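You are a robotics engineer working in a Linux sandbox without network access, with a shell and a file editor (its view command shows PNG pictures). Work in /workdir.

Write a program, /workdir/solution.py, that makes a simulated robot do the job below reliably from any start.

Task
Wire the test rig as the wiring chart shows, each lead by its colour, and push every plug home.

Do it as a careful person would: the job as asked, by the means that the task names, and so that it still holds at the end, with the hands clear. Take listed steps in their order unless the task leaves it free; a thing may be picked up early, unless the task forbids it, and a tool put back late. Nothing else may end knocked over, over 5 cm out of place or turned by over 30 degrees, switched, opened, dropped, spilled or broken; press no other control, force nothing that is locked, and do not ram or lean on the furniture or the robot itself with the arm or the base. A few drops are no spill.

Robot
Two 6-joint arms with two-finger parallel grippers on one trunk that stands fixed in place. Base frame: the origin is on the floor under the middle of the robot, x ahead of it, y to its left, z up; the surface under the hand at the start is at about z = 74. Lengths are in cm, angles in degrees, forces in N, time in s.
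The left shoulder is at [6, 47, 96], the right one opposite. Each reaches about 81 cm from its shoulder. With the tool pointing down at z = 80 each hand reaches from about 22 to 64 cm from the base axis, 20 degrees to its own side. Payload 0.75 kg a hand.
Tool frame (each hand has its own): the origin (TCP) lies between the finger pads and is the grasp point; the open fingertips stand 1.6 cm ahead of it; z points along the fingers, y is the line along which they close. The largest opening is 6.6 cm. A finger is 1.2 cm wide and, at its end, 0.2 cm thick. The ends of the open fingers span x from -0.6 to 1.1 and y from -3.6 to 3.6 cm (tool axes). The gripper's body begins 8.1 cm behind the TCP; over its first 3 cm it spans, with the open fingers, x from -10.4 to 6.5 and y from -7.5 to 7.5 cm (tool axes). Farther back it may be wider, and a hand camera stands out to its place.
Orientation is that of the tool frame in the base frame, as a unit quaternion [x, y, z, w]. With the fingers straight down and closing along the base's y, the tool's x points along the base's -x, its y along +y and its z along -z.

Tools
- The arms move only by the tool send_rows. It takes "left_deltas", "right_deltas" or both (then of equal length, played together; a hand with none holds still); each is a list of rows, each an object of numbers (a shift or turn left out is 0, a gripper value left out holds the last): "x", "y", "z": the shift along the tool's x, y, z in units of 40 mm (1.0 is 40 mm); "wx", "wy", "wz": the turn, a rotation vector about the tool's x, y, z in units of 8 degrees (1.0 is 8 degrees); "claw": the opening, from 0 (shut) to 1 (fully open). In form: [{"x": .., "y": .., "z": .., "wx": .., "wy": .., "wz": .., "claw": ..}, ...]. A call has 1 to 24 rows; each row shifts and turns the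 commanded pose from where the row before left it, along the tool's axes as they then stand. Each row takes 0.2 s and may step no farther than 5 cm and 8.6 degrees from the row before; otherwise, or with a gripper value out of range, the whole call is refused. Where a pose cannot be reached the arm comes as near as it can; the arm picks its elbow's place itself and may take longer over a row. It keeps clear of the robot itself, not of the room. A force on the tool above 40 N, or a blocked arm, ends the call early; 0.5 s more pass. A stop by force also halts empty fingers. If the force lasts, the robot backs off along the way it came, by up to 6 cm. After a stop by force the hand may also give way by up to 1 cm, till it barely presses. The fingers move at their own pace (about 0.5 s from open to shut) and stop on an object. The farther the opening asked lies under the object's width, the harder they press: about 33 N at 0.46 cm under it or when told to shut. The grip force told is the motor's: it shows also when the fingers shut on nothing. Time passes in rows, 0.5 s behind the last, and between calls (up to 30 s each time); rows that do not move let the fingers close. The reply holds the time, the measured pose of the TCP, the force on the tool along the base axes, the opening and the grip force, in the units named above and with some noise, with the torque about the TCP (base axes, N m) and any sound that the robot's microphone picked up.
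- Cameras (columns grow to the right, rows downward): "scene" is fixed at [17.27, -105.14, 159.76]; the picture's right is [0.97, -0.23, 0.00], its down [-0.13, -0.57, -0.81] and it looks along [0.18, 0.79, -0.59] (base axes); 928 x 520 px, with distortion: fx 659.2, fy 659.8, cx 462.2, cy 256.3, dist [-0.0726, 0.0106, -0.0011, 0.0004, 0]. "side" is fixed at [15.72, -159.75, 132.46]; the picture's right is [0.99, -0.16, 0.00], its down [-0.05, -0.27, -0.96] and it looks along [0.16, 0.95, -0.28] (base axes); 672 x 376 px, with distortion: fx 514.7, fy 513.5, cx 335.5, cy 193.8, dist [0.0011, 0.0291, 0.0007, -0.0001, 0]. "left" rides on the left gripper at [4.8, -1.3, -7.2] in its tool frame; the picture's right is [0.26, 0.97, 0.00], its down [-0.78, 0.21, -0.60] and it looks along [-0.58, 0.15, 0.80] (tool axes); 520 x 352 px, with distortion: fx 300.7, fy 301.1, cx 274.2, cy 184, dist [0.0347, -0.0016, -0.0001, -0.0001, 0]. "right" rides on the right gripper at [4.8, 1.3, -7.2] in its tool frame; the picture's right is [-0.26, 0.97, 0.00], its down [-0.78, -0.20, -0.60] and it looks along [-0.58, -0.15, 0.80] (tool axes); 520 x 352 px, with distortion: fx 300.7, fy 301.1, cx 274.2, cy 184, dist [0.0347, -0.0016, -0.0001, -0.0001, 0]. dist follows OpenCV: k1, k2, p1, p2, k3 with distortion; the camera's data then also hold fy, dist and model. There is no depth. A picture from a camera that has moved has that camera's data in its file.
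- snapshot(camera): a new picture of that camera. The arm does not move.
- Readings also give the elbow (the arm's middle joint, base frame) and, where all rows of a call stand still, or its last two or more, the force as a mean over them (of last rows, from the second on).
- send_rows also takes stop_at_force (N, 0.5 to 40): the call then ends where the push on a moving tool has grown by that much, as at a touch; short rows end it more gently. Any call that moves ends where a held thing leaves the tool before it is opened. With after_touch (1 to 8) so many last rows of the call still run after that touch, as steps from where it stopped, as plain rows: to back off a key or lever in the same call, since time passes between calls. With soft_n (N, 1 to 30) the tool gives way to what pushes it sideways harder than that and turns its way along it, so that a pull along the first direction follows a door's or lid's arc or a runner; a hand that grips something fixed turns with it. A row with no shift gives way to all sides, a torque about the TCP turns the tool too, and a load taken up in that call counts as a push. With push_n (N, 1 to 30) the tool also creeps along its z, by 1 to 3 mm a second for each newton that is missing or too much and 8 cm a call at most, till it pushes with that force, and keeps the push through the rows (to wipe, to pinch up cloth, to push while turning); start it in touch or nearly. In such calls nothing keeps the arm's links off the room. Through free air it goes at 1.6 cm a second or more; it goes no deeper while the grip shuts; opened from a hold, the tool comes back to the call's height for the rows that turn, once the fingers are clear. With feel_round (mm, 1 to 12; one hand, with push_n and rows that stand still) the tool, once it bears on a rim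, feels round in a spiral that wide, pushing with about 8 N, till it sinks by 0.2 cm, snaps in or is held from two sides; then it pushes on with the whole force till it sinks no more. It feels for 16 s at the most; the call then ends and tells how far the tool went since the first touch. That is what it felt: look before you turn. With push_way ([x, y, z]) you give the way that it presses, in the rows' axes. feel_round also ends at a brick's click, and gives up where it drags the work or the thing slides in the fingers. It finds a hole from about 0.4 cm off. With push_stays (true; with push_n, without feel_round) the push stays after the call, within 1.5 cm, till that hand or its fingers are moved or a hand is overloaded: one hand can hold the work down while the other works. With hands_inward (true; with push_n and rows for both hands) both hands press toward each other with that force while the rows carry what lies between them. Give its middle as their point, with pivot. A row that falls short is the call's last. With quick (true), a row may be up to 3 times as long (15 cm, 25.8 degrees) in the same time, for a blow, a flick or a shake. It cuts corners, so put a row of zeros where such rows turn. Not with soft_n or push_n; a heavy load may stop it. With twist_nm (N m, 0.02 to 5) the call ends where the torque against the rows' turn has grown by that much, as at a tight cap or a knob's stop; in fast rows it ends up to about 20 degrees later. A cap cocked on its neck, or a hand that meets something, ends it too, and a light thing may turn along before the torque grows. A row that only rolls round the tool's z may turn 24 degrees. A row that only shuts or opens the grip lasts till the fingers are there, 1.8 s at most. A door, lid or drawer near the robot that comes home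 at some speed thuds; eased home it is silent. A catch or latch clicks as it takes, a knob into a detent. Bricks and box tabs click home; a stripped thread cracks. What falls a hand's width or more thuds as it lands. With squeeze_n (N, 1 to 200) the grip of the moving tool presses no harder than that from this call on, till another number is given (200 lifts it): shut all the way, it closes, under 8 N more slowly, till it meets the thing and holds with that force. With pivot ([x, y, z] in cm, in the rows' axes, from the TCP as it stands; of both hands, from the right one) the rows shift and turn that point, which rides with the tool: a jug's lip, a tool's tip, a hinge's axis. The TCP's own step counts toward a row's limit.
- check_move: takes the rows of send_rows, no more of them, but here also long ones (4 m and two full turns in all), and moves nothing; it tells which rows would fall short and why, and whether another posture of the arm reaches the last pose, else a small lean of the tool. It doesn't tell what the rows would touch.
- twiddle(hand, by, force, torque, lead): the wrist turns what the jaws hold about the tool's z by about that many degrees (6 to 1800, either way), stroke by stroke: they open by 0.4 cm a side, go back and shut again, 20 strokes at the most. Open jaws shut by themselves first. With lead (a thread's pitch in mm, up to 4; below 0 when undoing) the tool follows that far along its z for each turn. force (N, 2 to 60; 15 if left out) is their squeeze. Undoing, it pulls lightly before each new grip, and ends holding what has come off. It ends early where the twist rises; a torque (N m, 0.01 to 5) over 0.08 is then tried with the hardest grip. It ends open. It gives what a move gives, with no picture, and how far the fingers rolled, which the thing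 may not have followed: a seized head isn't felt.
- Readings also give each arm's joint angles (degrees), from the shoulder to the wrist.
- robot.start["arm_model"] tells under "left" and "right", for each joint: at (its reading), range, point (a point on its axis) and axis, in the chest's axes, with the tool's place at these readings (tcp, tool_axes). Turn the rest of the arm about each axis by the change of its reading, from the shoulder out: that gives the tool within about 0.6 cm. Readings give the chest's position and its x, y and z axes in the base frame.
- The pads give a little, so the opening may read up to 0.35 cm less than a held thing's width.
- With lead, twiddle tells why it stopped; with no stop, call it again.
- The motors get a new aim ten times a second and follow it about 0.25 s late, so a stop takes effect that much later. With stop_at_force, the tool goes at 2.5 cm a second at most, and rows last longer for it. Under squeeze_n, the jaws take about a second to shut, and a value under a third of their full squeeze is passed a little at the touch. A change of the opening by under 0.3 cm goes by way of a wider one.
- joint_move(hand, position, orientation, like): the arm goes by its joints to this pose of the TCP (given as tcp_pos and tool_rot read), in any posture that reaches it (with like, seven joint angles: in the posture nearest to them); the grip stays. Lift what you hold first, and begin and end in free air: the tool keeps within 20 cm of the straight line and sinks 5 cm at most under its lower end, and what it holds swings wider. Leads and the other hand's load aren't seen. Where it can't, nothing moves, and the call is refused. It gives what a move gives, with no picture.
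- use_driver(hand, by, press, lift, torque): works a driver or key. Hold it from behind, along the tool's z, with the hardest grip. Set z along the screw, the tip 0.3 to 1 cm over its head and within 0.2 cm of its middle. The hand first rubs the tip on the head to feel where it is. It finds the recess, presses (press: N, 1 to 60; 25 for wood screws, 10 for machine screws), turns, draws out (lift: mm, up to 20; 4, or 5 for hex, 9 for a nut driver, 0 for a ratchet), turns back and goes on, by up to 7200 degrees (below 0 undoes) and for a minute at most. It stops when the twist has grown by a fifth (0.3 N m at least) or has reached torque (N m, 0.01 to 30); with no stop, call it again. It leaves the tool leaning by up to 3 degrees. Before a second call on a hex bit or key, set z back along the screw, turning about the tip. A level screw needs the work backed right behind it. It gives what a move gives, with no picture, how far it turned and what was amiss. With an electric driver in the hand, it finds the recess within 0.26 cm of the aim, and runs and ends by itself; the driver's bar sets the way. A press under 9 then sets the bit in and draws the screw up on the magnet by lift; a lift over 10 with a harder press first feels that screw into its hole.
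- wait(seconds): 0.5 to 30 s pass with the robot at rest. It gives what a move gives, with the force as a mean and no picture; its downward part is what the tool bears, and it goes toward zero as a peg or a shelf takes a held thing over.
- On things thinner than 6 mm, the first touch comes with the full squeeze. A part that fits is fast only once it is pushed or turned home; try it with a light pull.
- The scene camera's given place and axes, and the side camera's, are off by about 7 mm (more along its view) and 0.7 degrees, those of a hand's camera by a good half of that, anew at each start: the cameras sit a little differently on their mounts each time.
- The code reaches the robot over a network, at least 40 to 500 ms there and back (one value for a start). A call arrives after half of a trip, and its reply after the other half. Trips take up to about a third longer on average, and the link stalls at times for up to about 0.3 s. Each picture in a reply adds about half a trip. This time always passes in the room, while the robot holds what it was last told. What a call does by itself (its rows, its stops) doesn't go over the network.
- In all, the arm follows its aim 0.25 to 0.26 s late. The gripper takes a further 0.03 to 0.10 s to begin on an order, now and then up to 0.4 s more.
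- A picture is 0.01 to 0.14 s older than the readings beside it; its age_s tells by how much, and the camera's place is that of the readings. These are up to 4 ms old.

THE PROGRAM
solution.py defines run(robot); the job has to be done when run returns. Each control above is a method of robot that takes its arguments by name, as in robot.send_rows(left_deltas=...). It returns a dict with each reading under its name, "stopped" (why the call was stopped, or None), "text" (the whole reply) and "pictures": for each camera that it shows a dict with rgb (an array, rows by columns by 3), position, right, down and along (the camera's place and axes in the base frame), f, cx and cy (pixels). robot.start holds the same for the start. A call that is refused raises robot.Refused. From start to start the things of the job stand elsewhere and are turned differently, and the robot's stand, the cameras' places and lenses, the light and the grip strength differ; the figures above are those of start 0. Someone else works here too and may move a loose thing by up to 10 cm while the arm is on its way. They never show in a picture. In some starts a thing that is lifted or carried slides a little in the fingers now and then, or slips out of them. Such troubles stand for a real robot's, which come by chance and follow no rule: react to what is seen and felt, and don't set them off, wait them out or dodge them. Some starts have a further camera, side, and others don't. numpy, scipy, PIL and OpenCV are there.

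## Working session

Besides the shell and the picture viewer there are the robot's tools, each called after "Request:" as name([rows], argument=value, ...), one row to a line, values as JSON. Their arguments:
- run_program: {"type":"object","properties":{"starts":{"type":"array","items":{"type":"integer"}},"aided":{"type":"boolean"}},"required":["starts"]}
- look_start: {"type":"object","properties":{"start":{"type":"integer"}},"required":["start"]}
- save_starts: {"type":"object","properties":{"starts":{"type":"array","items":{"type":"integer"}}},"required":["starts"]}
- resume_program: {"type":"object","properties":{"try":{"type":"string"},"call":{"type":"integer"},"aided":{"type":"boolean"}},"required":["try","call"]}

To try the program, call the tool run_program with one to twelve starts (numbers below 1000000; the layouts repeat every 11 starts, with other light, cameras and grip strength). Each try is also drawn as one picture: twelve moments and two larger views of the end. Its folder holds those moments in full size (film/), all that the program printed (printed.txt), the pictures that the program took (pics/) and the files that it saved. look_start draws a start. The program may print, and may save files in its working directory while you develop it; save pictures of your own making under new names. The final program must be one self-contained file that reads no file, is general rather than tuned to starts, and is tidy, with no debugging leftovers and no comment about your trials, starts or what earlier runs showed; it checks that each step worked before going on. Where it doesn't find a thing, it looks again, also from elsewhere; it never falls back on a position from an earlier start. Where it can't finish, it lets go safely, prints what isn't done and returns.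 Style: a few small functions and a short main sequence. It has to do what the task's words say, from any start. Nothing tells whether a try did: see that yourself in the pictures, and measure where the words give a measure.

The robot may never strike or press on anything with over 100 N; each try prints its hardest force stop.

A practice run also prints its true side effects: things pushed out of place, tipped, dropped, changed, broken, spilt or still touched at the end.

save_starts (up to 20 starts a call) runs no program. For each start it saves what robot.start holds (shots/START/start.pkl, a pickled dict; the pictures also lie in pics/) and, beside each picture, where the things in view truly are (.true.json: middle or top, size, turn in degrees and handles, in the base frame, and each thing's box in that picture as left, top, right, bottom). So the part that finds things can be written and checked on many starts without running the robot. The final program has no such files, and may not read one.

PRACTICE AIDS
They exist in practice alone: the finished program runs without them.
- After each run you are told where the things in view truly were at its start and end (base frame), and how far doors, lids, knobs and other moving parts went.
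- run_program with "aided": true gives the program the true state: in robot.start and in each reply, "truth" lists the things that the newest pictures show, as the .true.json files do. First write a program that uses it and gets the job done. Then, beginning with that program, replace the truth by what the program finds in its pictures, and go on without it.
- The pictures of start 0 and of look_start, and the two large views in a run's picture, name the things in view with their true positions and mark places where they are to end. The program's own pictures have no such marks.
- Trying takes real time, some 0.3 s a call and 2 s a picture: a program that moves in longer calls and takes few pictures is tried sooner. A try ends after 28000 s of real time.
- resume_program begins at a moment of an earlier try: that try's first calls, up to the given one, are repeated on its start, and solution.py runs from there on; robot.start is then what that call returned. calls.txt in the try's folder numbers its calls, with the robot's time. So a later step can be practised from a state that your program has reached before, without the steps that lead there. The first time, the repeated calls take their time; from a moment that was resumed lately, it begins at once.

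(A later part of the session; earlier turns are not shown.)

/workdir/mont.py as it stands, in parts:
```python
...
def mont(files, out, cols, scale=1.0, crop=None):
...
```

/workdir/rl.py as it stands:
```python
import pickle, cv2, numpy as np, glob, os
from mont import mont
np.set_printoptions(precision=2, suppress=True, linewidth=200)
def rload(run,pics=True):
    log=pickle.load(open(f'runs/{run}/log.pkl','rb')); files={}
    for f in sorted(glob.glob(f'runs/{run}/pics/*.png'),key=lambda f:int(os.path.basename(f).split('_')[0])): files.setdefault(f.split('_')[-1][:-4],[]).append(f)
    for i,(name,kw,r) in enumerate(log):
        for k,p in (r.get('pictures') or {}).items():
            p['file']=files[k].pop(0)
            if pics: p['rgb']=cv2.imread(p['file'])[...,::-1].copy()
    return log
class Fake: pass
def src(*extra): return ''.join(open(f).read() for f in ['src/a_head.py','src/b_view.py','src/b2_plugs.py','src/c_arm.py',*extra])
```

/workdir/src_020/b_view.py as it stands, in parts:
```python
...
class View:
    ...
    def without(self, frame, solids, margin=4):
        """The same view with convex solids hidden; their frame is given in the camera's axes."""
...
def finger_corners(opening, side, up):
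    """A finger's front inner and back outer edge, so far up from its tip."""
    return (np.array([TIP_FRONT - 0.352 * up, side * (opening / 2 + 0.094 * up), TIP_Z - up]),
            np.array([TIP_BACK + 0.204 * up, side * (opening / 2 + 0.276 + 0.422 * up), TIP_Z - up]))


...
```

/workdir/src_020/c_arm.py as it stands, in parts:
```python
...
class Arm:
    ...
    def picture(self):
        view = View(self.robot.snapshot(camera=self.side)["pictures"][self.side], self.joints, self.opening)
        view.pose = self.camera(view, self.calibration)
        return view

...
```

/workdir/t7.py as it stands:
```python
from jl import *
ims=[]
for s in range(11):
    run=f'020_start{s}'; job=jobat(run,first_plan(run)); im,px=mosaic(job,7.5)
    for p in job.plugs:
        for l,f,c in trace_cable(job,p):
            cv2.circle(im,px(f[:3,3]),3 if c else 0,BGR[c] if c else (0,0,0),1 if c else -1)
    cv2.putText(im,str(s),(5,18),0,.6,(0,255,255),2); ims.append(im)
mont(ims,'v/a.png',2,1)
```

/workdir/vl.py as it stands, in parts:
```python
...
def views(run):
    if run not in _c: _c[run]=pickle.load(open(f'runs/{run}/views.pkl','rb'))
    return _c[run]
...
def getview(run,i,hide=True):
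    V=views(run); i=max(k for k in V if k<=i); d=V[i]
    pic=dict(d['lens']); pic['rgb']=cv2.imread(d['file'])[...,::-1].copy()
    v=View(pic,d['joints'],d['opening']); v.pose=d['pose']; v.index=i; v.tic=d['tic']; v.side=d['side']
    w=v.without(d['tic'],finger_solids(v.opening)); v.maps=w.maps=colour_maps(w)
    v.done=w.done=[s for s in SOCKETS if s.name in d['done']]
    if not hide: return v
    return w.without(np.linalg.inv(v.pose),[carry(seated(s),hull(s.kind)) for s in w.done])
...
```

View /workdir/v/a.png

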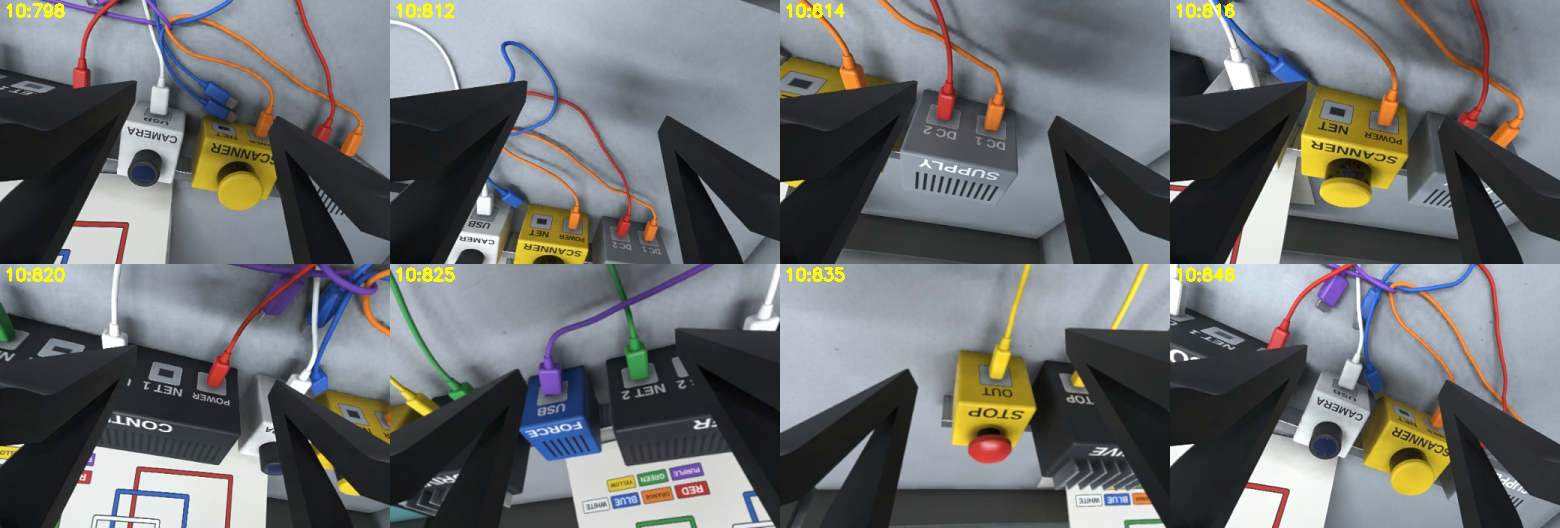

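```bash
cd /workdir && while pgrep -f replay.py >/dev/null; do sleep 5; done; cat /tmp/r1.log; python t7.py
```

```text
020_start0 496 497 90
ended IndexError('list index out of range')
020_start2 700 700 131
ended IndexError('list index out of range')
020_start4 660 660 137
ended IndexError('list index out of range')
020_start6 560 560 87
ended IndexError('list index out of range')
020_start8 700 700 141
ended IndexError('list index out of range')
020_start10 600 600 104
```

View /workdir/v/a.png

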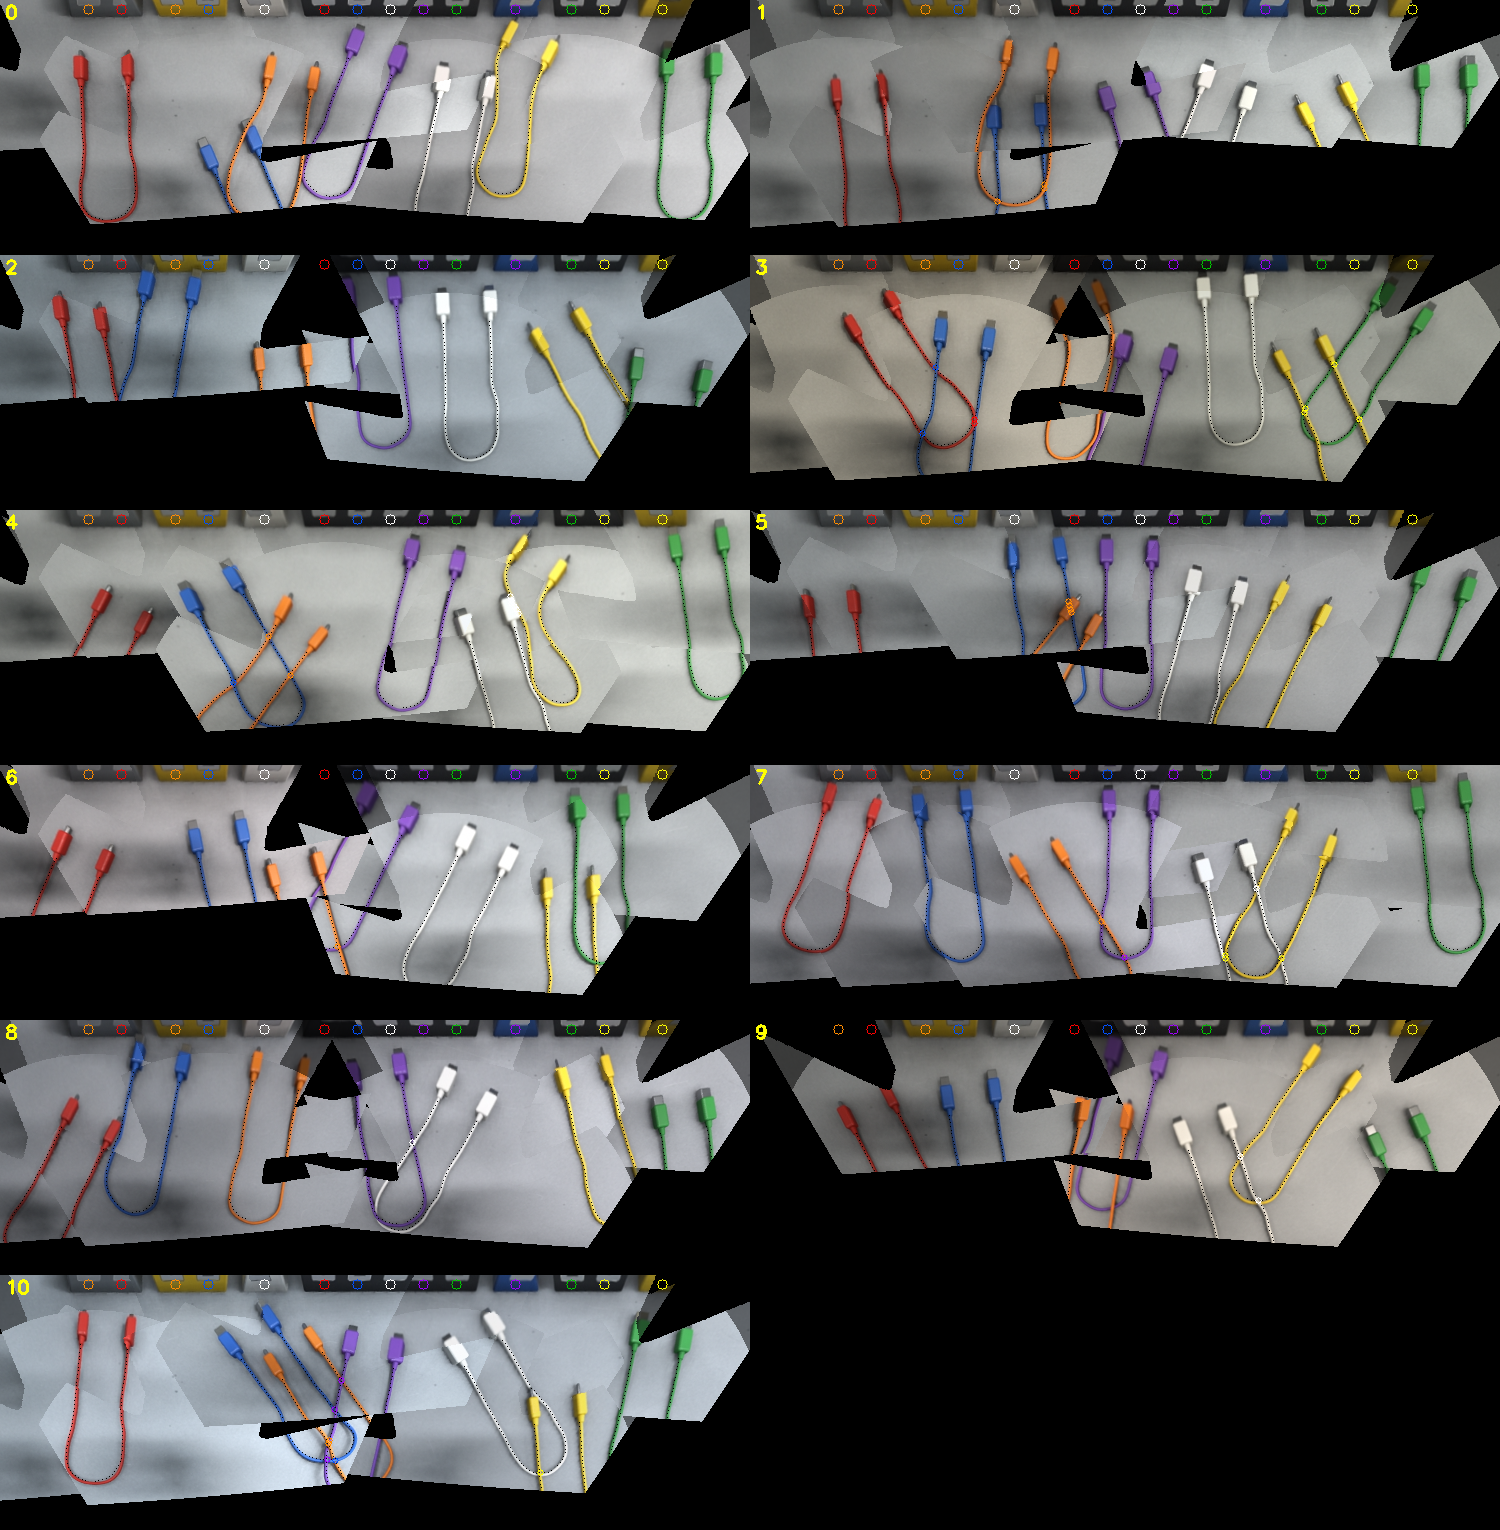

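```bash
cd /workdir && cat > t8.py <<'E'
from jl import *
def blades(opening,lo,hi):
    out=[]
    for side in (1,-1):
        e=[finger_corners(opening,side,up) for up in (lo,hi)]
        out.append([(a[0],b[1],a[2]) for pair in e for a in pair for b in pair])
    return out
res=[]
for s in range(11):
    run=f'020_start{s}'; V=views(run)
    for i,d in V.items():
        if d['opening']<2.3:
            v=getview(run,i,False)
            m=v.without(v.tic,blades(v.opening,1.7,5),0).clear==0
            m=cv2.erode(m.astype(np.uint8),np.ones((11,11),np.uint8))>0
            lit=(v.rgb.max(2)>75)&m
            col=(np.ptp(v.rgb,axis=2)>28)&m
            res.append((int(col.sum()),int(lit.sum()),s,i,v.picture['file'],m,col,lit))
print(len(res)); print([r[:2] for r in sorted(res,key=lambda r:-r[0]-r[1])[:40]])
ims=[]
for r in sorted(res,key=lambda r:-r[0]-r[1])[:20]:
    im=cv2.imread(r[4]); c,_=cv2.findContours(r[5].astype(np.uint8),cv2.RETR_LIST,cv2.CHAIN_APPROX_NONE); cv2.drawContours(im,c,-1,(0,255,0),1)
    cv2.putText(im,'%d:%d %d %d'%(r[2],r[3],r[0],r[1]),(5,22),0,.8,(0,255,255),2); ims.append(im)
mont(ims,'v/a.png',5,.6)
E
python t8.py
```

```text
189
[(0, 3385), (0, 2352), (0, 2197), (0, 2029), (0, 1987), (290, 1662), (30, 1861), (0, 1823), (0, 1814), (6, 1719), (0, 1674), (0, 1663), (0, 1598), (0, 1589), (0, 1554), (0, 1530), (0, 1509), (0, 1479), (166, 1313), (0, 1454), (594, 823), (0, 1403), (0, 1395), (0, 1393), (0, 1373), (0, 1359), (0, 1352), (0, 1287), (0, 1269), (78, 1174), (620, 551), (0, 1169), (593, 567), (610, 543), (582, 568), (0, 1140), (0, 1121), (0, 1086), (578, 502), (0, 1029)]
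```

View /workdir/v/a.png

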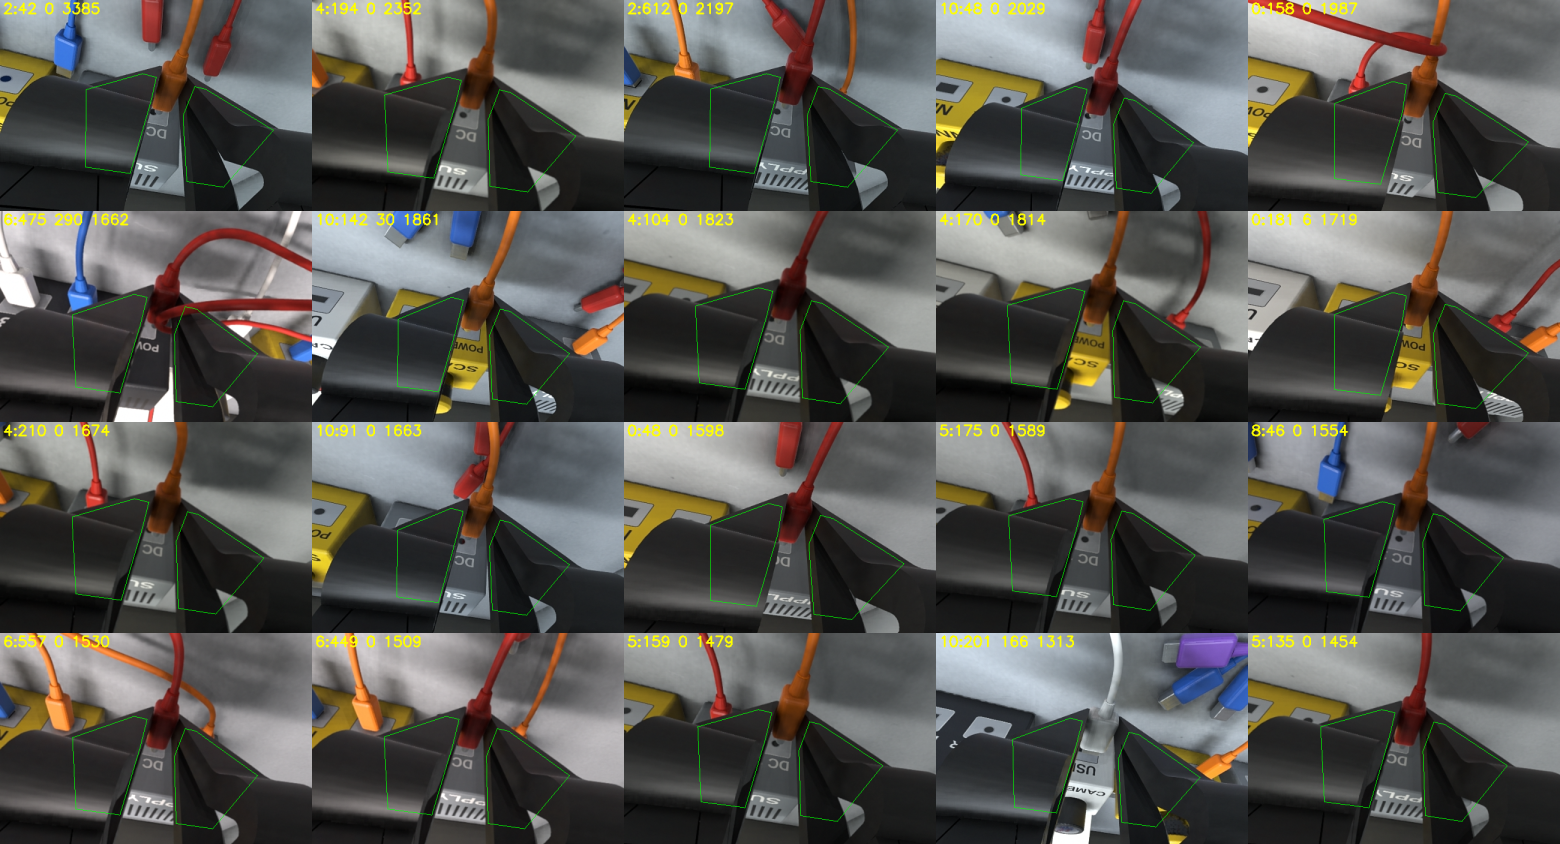

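```bash
cd /workdir && ls && cat mk.sh && wc -l src/*.py && cat src/a_head.py && cat src/b_view.py
```

```text
__pycache__
ba.pkl
ba.py
base.py
build.py
cal1.pkl
cal1.py
cal2.py
cal3.py
cal4.pkl
cal4.py
cams7.pkl
devnote.py
devrec.py
dv.py
e1.py
e2.py
e3.py
fing.py
fing2.py
fr.py
jl.py
ll.py
mc.py
mk.sh
mm.py
mont.py
mx.py
nt.sh
pics
pl1.py
plugs.pkl
replay.py
rigfit.py
rl.py
runs
sc.py
shots
sol_020.py
solution.py
src
src_015
src_018
src_020
start0
t1.py
t2.py
t3.py
t3b.py
t4.py
t5.py
t6.py
t7.py
t8.py
t_ch.py
t_chart.py
t_cmd.py
t_crop.py
t_dims.py
t_k2.py
t_kp.py
t_plug.py
t_q.py
t_reg.py
t_side.py
top.py
v
vl.py
x1.py
x2.py
x20.py
x3.py
x4.py
x5.py
x6.py
x7.py
x8.py
xc.py
#!/bin/bash
cd /workdir; python build.py src/d_job.py devnote.py devrec.py && python -m py_compile solution.py && python -m pyflakes solution.py 2>/dev/null | head
  124 src/a_head.py
  317 src/b2_plugs.py
  191 src/b_view.py
  242 src/c_arm.py
  761 src/d_job.py
 1635 total
"""Wires the test rig as its wiring chart shows.

Each hand calibrates itself against the rig's sockets, so all work is planned in the rig's
frame: the origin is on the table under the controller's middle socket, x points into the
sockets, y to the left and z up. Lengths are in cm. Poses are 4x4 matrices. A plug's frame
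sits in the middle of its body, with x towards its nose.
"""
from collections import Counter, namedtuple
from copy import copy
from itertools import combinations, permutations

import cv2
import numpy as np
from scipy.spatial.transform import Rotation

TABLE_Z = 74.0

# The make of the rig: each device's middle, width, height, face colour and kinds of socket.
GREY, YELLOW, WHITE = (115, 118, 120), (205, 165, 20), (205, 203, 198)
BLACK, BLUE, STEEL = (42, 43, 47), (28, 75, 150), (150, 152, 156)
DEVICES = [
    ("SUPPLY", 37.96, 9.47, 7.47, GREY, ("dc", "dc")),
    ("SCANNER", 26.45, 9.18, 6.25, YELLOW, ("dc", "net")),
    ("CAMERA", 16.70, 5.86, 6.25, WHITE, ("usb",)),
    ("CONTROLLER", 0.0, 23.0, 8.12, BLACK, ("dc", "net", "usb", "usb", "net")),
    ("FORCE", -16.70, 5.85, 6.25, BLUE, ("usb",)),
    ("DRIVE", -26.41, 9.08, 9.27, BLACK, ("net", "jack")),
    ("STOP", -36.32, 6.30, 6.25, YELLOW, ("jack",)),
]
SOCKET_PITCH, SOCKET_Z, PLATE, FOOT_Z = 4.4, 3.15, (2.85, 2.46), 0.11
Socket = namedtuple("Socket", "name kind face y")
SOCKETS = [Socket(f"{name} socket {i + 1}", kind, face, middle + SOCKET_PITCH * ((len(kinds) - 1) / 2 - i))
           for name, middle, _, _, face, kinds in DEVICES for i, kind in enumerate(kinds)]

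# The make of the plugs: the body's width and height, the nose's length, the hole's width and height.
Make = namedtuple("Make", "width height nose hole")
MAKES = {
    "dc": Make(1.3, 1.3, 1.0, (0.63, 0.63)),
    "jack": Make(1.2, 1.2, 1.4, (0.42, 0.42)),
    "usb": Make(1.8, 1.2, 1.0, (1.34, 0.57)),
    "net": Make(1.6, 1.4, 1.4, (1.31, 0.91)),
    "usb on edge": Make(1.2, 1.8, 1.0, (0.57, 1.34)),
}
BODY, RELIEF, ROUNDING, CABLE_WIDTH, CABLE_LENGTH = 2.8, 1.0, 0.22, 0.4, 38.0
HUES = {"red": 0, "orange": 25, "yellow": 51, "green": 130, "blue": 215, "purple": 268}
COLOURS = [*HUES, "white"]
LOOKALIKES = {"yellow": YELLOW, "white": WHITE, "blue": BLUE}


# ---------------------------------------------------------------- geometry

def pose(rotation=np.eye(3), position=(0, 0, 0)):
    matrix = np.eye(4)
    matrix[:3, :3], matrix[:3, 3] = rotation, position
    return matrix


def shift(x=0.0, y=0.0, z=0.0):
    return pose(position=(x, y, z))


def turn(axis, degrees):
    return pose(Rotation.from_euler(axis, degrees, degrees=True).as_matrix())


def nudge(step):
    """The pose for a rotation vector followed by a shift."""
    return pose(cv2.Rodrigues(np.array(step[:3], float))[0], step[3:])


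def step_between(start, end):
    """The rotation vector and shift that lead from one pose to another, in the first one's axes."""
    change = np.linalg.solve(start, end)
    return np.r_[Rotation.from_matrix(change[:3, :3]).as_rotvec(), change[:3, 3]]


def carry(frame, points):
    return np.asarray(points, float) @ frame[:3, :3].T + frame[:3, 3]


def unit(vectors):
    return vectors / (np.linalg.norm(vectors, axis=-1, keepdims=True) + 1e-9)


def heading(frame):
    return np.degrees(np.arctan2(frame[1, 0], frame[0, 0]))


def dip(frame):
    return -np.degrees(np.arcsin(frame[2, 0]))


def distance(first, second):
    return np.linalg.norm(first[:3, 3] - second[:3, 3])


def grid(*axes):
    """All combinations of the values given for each axis, one to a row."""
    return np.stack(np.meshgrid(*axes, indexing="ij"), -1).reshape(-1, len(axes))


def spread(degrees, centimetres):
    """The covariance of a pose step from its standard deviations."""
    return np.diag(np.r_[np.radians(np.broadcast_to(degrees, 3)), np.broadcast_to(centimetres, 3)] ** 2)


def derivative(function, at, delta=1e-4):
    base = function(at)
    return np.stack([(function(at + delta * axis) - base) / delta for axis in np.eye(len(at))], -1)


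def tool_pose(position, yaw=0.0, tilt=0.0):
    """Fingers down, leaning forward by tilt, with the hand's camera behind them."""
    return shift(*position) @ turn("z", yaw) @ turn("y", 180 - tilt)


def straight_line(start, end, pace):
    """Tool poses at most so far apart; the hand never turns by way of facing the robot."""
    down = turn("y", 180)
    first, last = (np.r_[Rotation.from_matrix((each @ down)[:3, :3]).as_euler("ZYX"), each[:3, 3]] for each in (start, end))
    count = int(max(np.linalg.norm((last - first)[3:]) / pace, np.degrees(np.linalg.norm((last - first)[:3])) / 7)) + 1
    return [pose(Rotation.from_euler("ZYX", point[:3]).as_matrix(), point[3:]) @ down
            for point in np.linspace(first, last, count + 1)[1:]]


# ---------------------------------------------------------------- pictures

# Edge points with their tangents, outward directions, expected change of colour and weights.
Outline = namedtuple("Outline", "points tangents outward change weights")
Fit = namedtuple("Fit", "pose step information agreeing share")


class View:
    """A hand camera's picture, with the readings that belong to it."""

    def __init__(self, picture, joints, opening):
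        self.picture, self.joints, self.opening = picture, joints, opening
        axes = np.array([picture["right"], picture["down"], picture["along"]]).T
        self.reported = pose(Rotation.from_matrix(axes).as_matrix(), picture["position"])
        self.rgb = cv2.GaussianBlur(picture["rgb"].astype(np.float32), (0, 0), 0.7)
        self.clear = np.ones(self.rgb.shape[:2], np.float32)
        self.pose = None

    def pixels(self, frame, points):
        """Projects points of a frame that is given in the camera's axes."""
        points = carry(frame, points)
        flat = points[..., :2] / np.maximum(points[..., 2:], 0.5)
        radius = np.minimum((flat ** 2).sum(-1, keepdims=True), 3)
        lens = self.picture
        k1, k2 = lens.get("dist", (0, 0))[:2]
        focal = (lens["f"], lens.get("fy", lens["f"]))
        return flat * (1 + k1 * radius + k2 * radius ** 2) * focal + (lens["cx"], lens["cy"])

    def project(self, points):
        """Projects points of the rig's frame."""
        return self.pixels(np.linalg.inv(self.pose), points)

    def sees(self, pixels):
        return sample(self.clear, pixels, cv2.BORDER_CONSTANT) > 0.99

    def without(self, frame, solids, margin=4):
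        """The same view with convex solids hidden; their frame is given in the camera's axes."""
        view = copy(self)
        view.clear = self.clear.copy()
        for corners in solids:
            if carry(frame, corners)[:, 2].min() > 0.5:
                hull = cv2.convexHull(np.clip(self.pixels(frame, corners), -4000, 4000).round().astype(np.int32))
                cv2.fillConvexPoly(view.clear, hull, 0)
                cv2.polylines(view.clear, [hull], True, 0, 2 * margin)
        return view


def sample(image, pixels, border=cv2.BORDER_REPLICATE):
    """Interpolates an image at any array of pixel positions."""
    flat = np.asarray(pixels, np.float32).reshape(-1, 2)
    padded = np.concatenate([flat, np.zeros((256 - len(flat) % 256, 2), np.float32)])
    values = cv2.remap(image, padded.reshape(-1, 256, 2), None, cv2.INTER_LINEAR, borderMode=border)
    return values.reshape(-1, *image.shape[2:])[:len(flat)].reshape(pixels.shape[:-1] + image.shape[2:])


def edge_normals(view, frame, outline):
    pixels = view.pixels(frame, outline.points)
    along = view.pixels(frame, outline.points + 0.01 * outline.tangents) - pixels
    out = view.pixels(frame, outline.points + 0.01 * outline.outward) - pixels
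    normals = unit(np.c_[along[:, 1], -along[:, 0]])
    return pixels, normals * np.sign((normals * out).sum(1, keepdims=True))


def find_edges(image, pixels, normals, change, reach):
    """Looks along each normal for the expected change; gives where it is and how strong."""
    offsets = np.arange(-reach - 1, reach + 1.01, 0.5)
    profiles = sample(image, pixels[:, None] + offsets[:, None] * normals[:, None])
    slopes = np.atleast_3d(profiles[:, 2:] - profiles[:, :-2])
    response = np.einsum("ntc,nc->nt", slopes, change)
    before, here, after = response[:, :-2], response[:, 1:-1], response[:, 2:]
    peaks = here * ((here >= before) & (here > after))
    best = (peaks * np.exp(-0.5 * (offsets[2:-2] / reach) ** 2)).argmax(1)
    pick = np.arange(len(best)), best
    bend = np.minimum(before - 2 * here + after, -1e-6)
    offset = offsets[2:-2][best] + np.clip(0.25 * (before - after)[pick] / bend[pick], -0.25, 0.25)
    return pixels + offset[:, None] * normals, peaks[pick]


def fit_outline(view, image, guess, outline_at, covariance, reaches):
    """Moves a model, guessed in the camera's axes, until its outline lies on the image's edges."""
    prior, step, information = np.linalg.inv(covariance), np.zeros(6), np.zeros((6, 6))
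    for reach in reaches:
        frame = guess @ nudge(step)
        outline = outline_at(frame)
        pixels, normals = edge_normals(view, frame, outline)
        seen = view.sees(pixels)
        found, strength = find_edges(image, pixels, normals, outline.change, reach)
        usable = seen & (strength > 4)

        def misfit(trial):
            return ((view.pixels(guess @ nudge(trial), outline.points) - found) * normals).sum(1)

        slope = derivative(misfit, step)
        for tolerance in (reach, reach / 2, reach / 3, reach / 3):
            residual = misfit(step)
            weight = usable * outline.weights / (1 + (residual / tolerance) ** 2) ** 2
            information = slope.T @ (slope * weight[:, None])
            step = step - np.linalg.solve(information + prior, slope.T @ (weight * residual) + prior @ step)
    agreeing = int((usable & (abs(residual) < 1.2)).sum())
    return Fit(guess @ nudge(step), step, information, agreeing, agreeing / max(seen.sum(), 1))


# ---------------------------------------------------------------- the fingers

TIP_Z, TIP_FRONT, TIP_BACK = 1.65, -0.153, 0.8


def finger_corners(opening, side, up):
    """A finger's front inner and back outer edge, so far up from its tip."""
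    return (np.array([TIP_FRONT - 0.352 * up, side * (opening / 2 + 0.094 * up), TIP_Z - up]),
            np.array([TIP_BACK + 0.204 * up, side * (opening / 2 + 0.276 + 0.422 * up), TIP_Z - up]))


def finger_outline(opening):
    rows = []
    for side in (1, -1):
        front, back = finger_corners(opening, side, 0)
        to_front, to_back = np.array(finger_corners(opening, side, 1)) - (front, back)
        rows += [(front + (x, 0, 0), (1, 0, 0), (0, -side, 0)) for x in np.linspace(0.15, 0.8, 6)]
        rows += [(front + up * to_front, to_front, (-1, 0, 0)) for up in np.linspace(0.3, 3.5, 10)]
        rows += [(back + up * to_back, to_back, (0, 0, 1)) for up in np.linspace(0.2, 2.2, 10)]
    return Outline(*np.array(rows, float).transpose(1, 0, 2), np.ones((len(rows), 1)), np.full(len(rows), 4.0))


def finger_solids(opening, sides=(1, -1)):
    """The corners of each finger's blade and knuckle."""
    solids = []
    for side in sides:
        edges = [finger_corners(opening, side, up) for up in (0, 1.5, 3, 4.5, 6)]
        solids.append([(a[0], b[1], a[2]) for pair in edges for a in pair for b in pair])
        solids.append([(x, side * (opening / 2 + y), z) for x, z in ((2.1, -3.8), (2.7, -4.7), (0, -6)) for y in (0.55, 3.1)])
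    return solids


# ---------------------------------------------------------------- the rig

def rig_outline():
    rows = []

    def add(y, z, dy, dz, change, weight):
        rows.append((0, y, z, 0, -dz, dy, 0, dy, dz, *unit(np.array(change, float)), weight))

    def rectangle(y, size, change, counts):
        for sign in (1, -1):
            for t in np.linspace(-0.35, 0.35, counts[0]):
                add(y + t * size[0], SOCKET_Z + sign * size[1] / 2, 0, sign, change, 2)
            for t in np.linspace(-0.35, 0.35, counts[1]):
                add(y + sign * size[0] / 2, SOCKET_Z + t * size[1], sign, 0, change, 2)

    for name, middle, width, _, colour, _ in DEVICES:
        for y in np.arange(-width / 2 + 0.7, width / 2 - 0.5, 0.8):
            add(middle + y, FOOT_Z, 0, -1, np.subtract(STEEL, colour), 0.1)
        for socket in SOCKETS:
            if socket.name.startswith(name):
                hole = MAKES[socket.kind].hole
                rectangle(socket.y, PLATE, np.subtract(colour, STEEL), (6, 6))
                if hole[0] != hole[1]:
                    rectangle(socket.y, hole, (1, 1, 1), (4, 2))
                    continue
                for angle in np.arange(8) * np.pi / 4:
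                    dy, dz = np.cos(angle), np.sin(angle)
                    add(socket.y + dy * hole[0] / 2, SOCKET_Z + dz * hole[0] / 2, dy, dz, (1, 1, 1), 2)
    table = np.array(rows)
    return Outline(table[:, :3], table[:, 3:6], table[:, 6:9], table[:, 9:12], table[:, 12])


RIG = rig_outline()


def rig_guesses(view, guess, covariance, count):
    """Poses of the rig, within the covariance, whose outlines match the picture best."""
    smooth = cv2.GaussianBlur(view.rgb, (0, 0), 1.5)
    slopes = np.concatenate([cv2.Sobel(smooth, cv2.CV_32F, *way) / 8 for way in ((1, 0), (0, 1))], 2)
    slopes *= view.clear[..., None] / (np.linalg.norm(slopes, axis=2, keepdims=True) + 4)
    span, size = 20, np.array(view.clear.shape[::-1])
    slopes = np.pad(slopes[::2, ::2], ((2 * span + 1,) * 2, (2 * span + 1,) * 2, (0, 0)))
    trials = np.random.default_rng(0).multivariate_normal(np.zeros(6), covariance, count)
    scored = []
    for trial in trials:
        frame = guess @ nudge(trial)
        pixels, normals = edge_normals(view, frame, RIG)
        near = ((pixels > -2 * span) & (pixels < size + 2 * span - 2)).all(1)
        wanted = np.c_[RIG.change * normals[:, :1], RIG.change * normals[:, 1:]].astype(np.float32)
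        score = np.zeros((2 * span + 1,) * 2, np.float32)
        for (x, y), want in zip((pixels[near] / 2).round().astype(int) + span + 1, wanted[near]):
            score += slopes[y:y + 2 * span + 1, x:x + 2 * span + 1] @ want
        down, right = (np.array(np.unravel_index(score.argmax(), score.shape)) - span) * 2 / view.picture["f"]
        scored.append((score.max(), nudge((-down, right, 0, 0, 0, 0)) @ frame))
    return [frame for _, frame in sorted(scored, key=lambda item: -item[0])[:6]]
```

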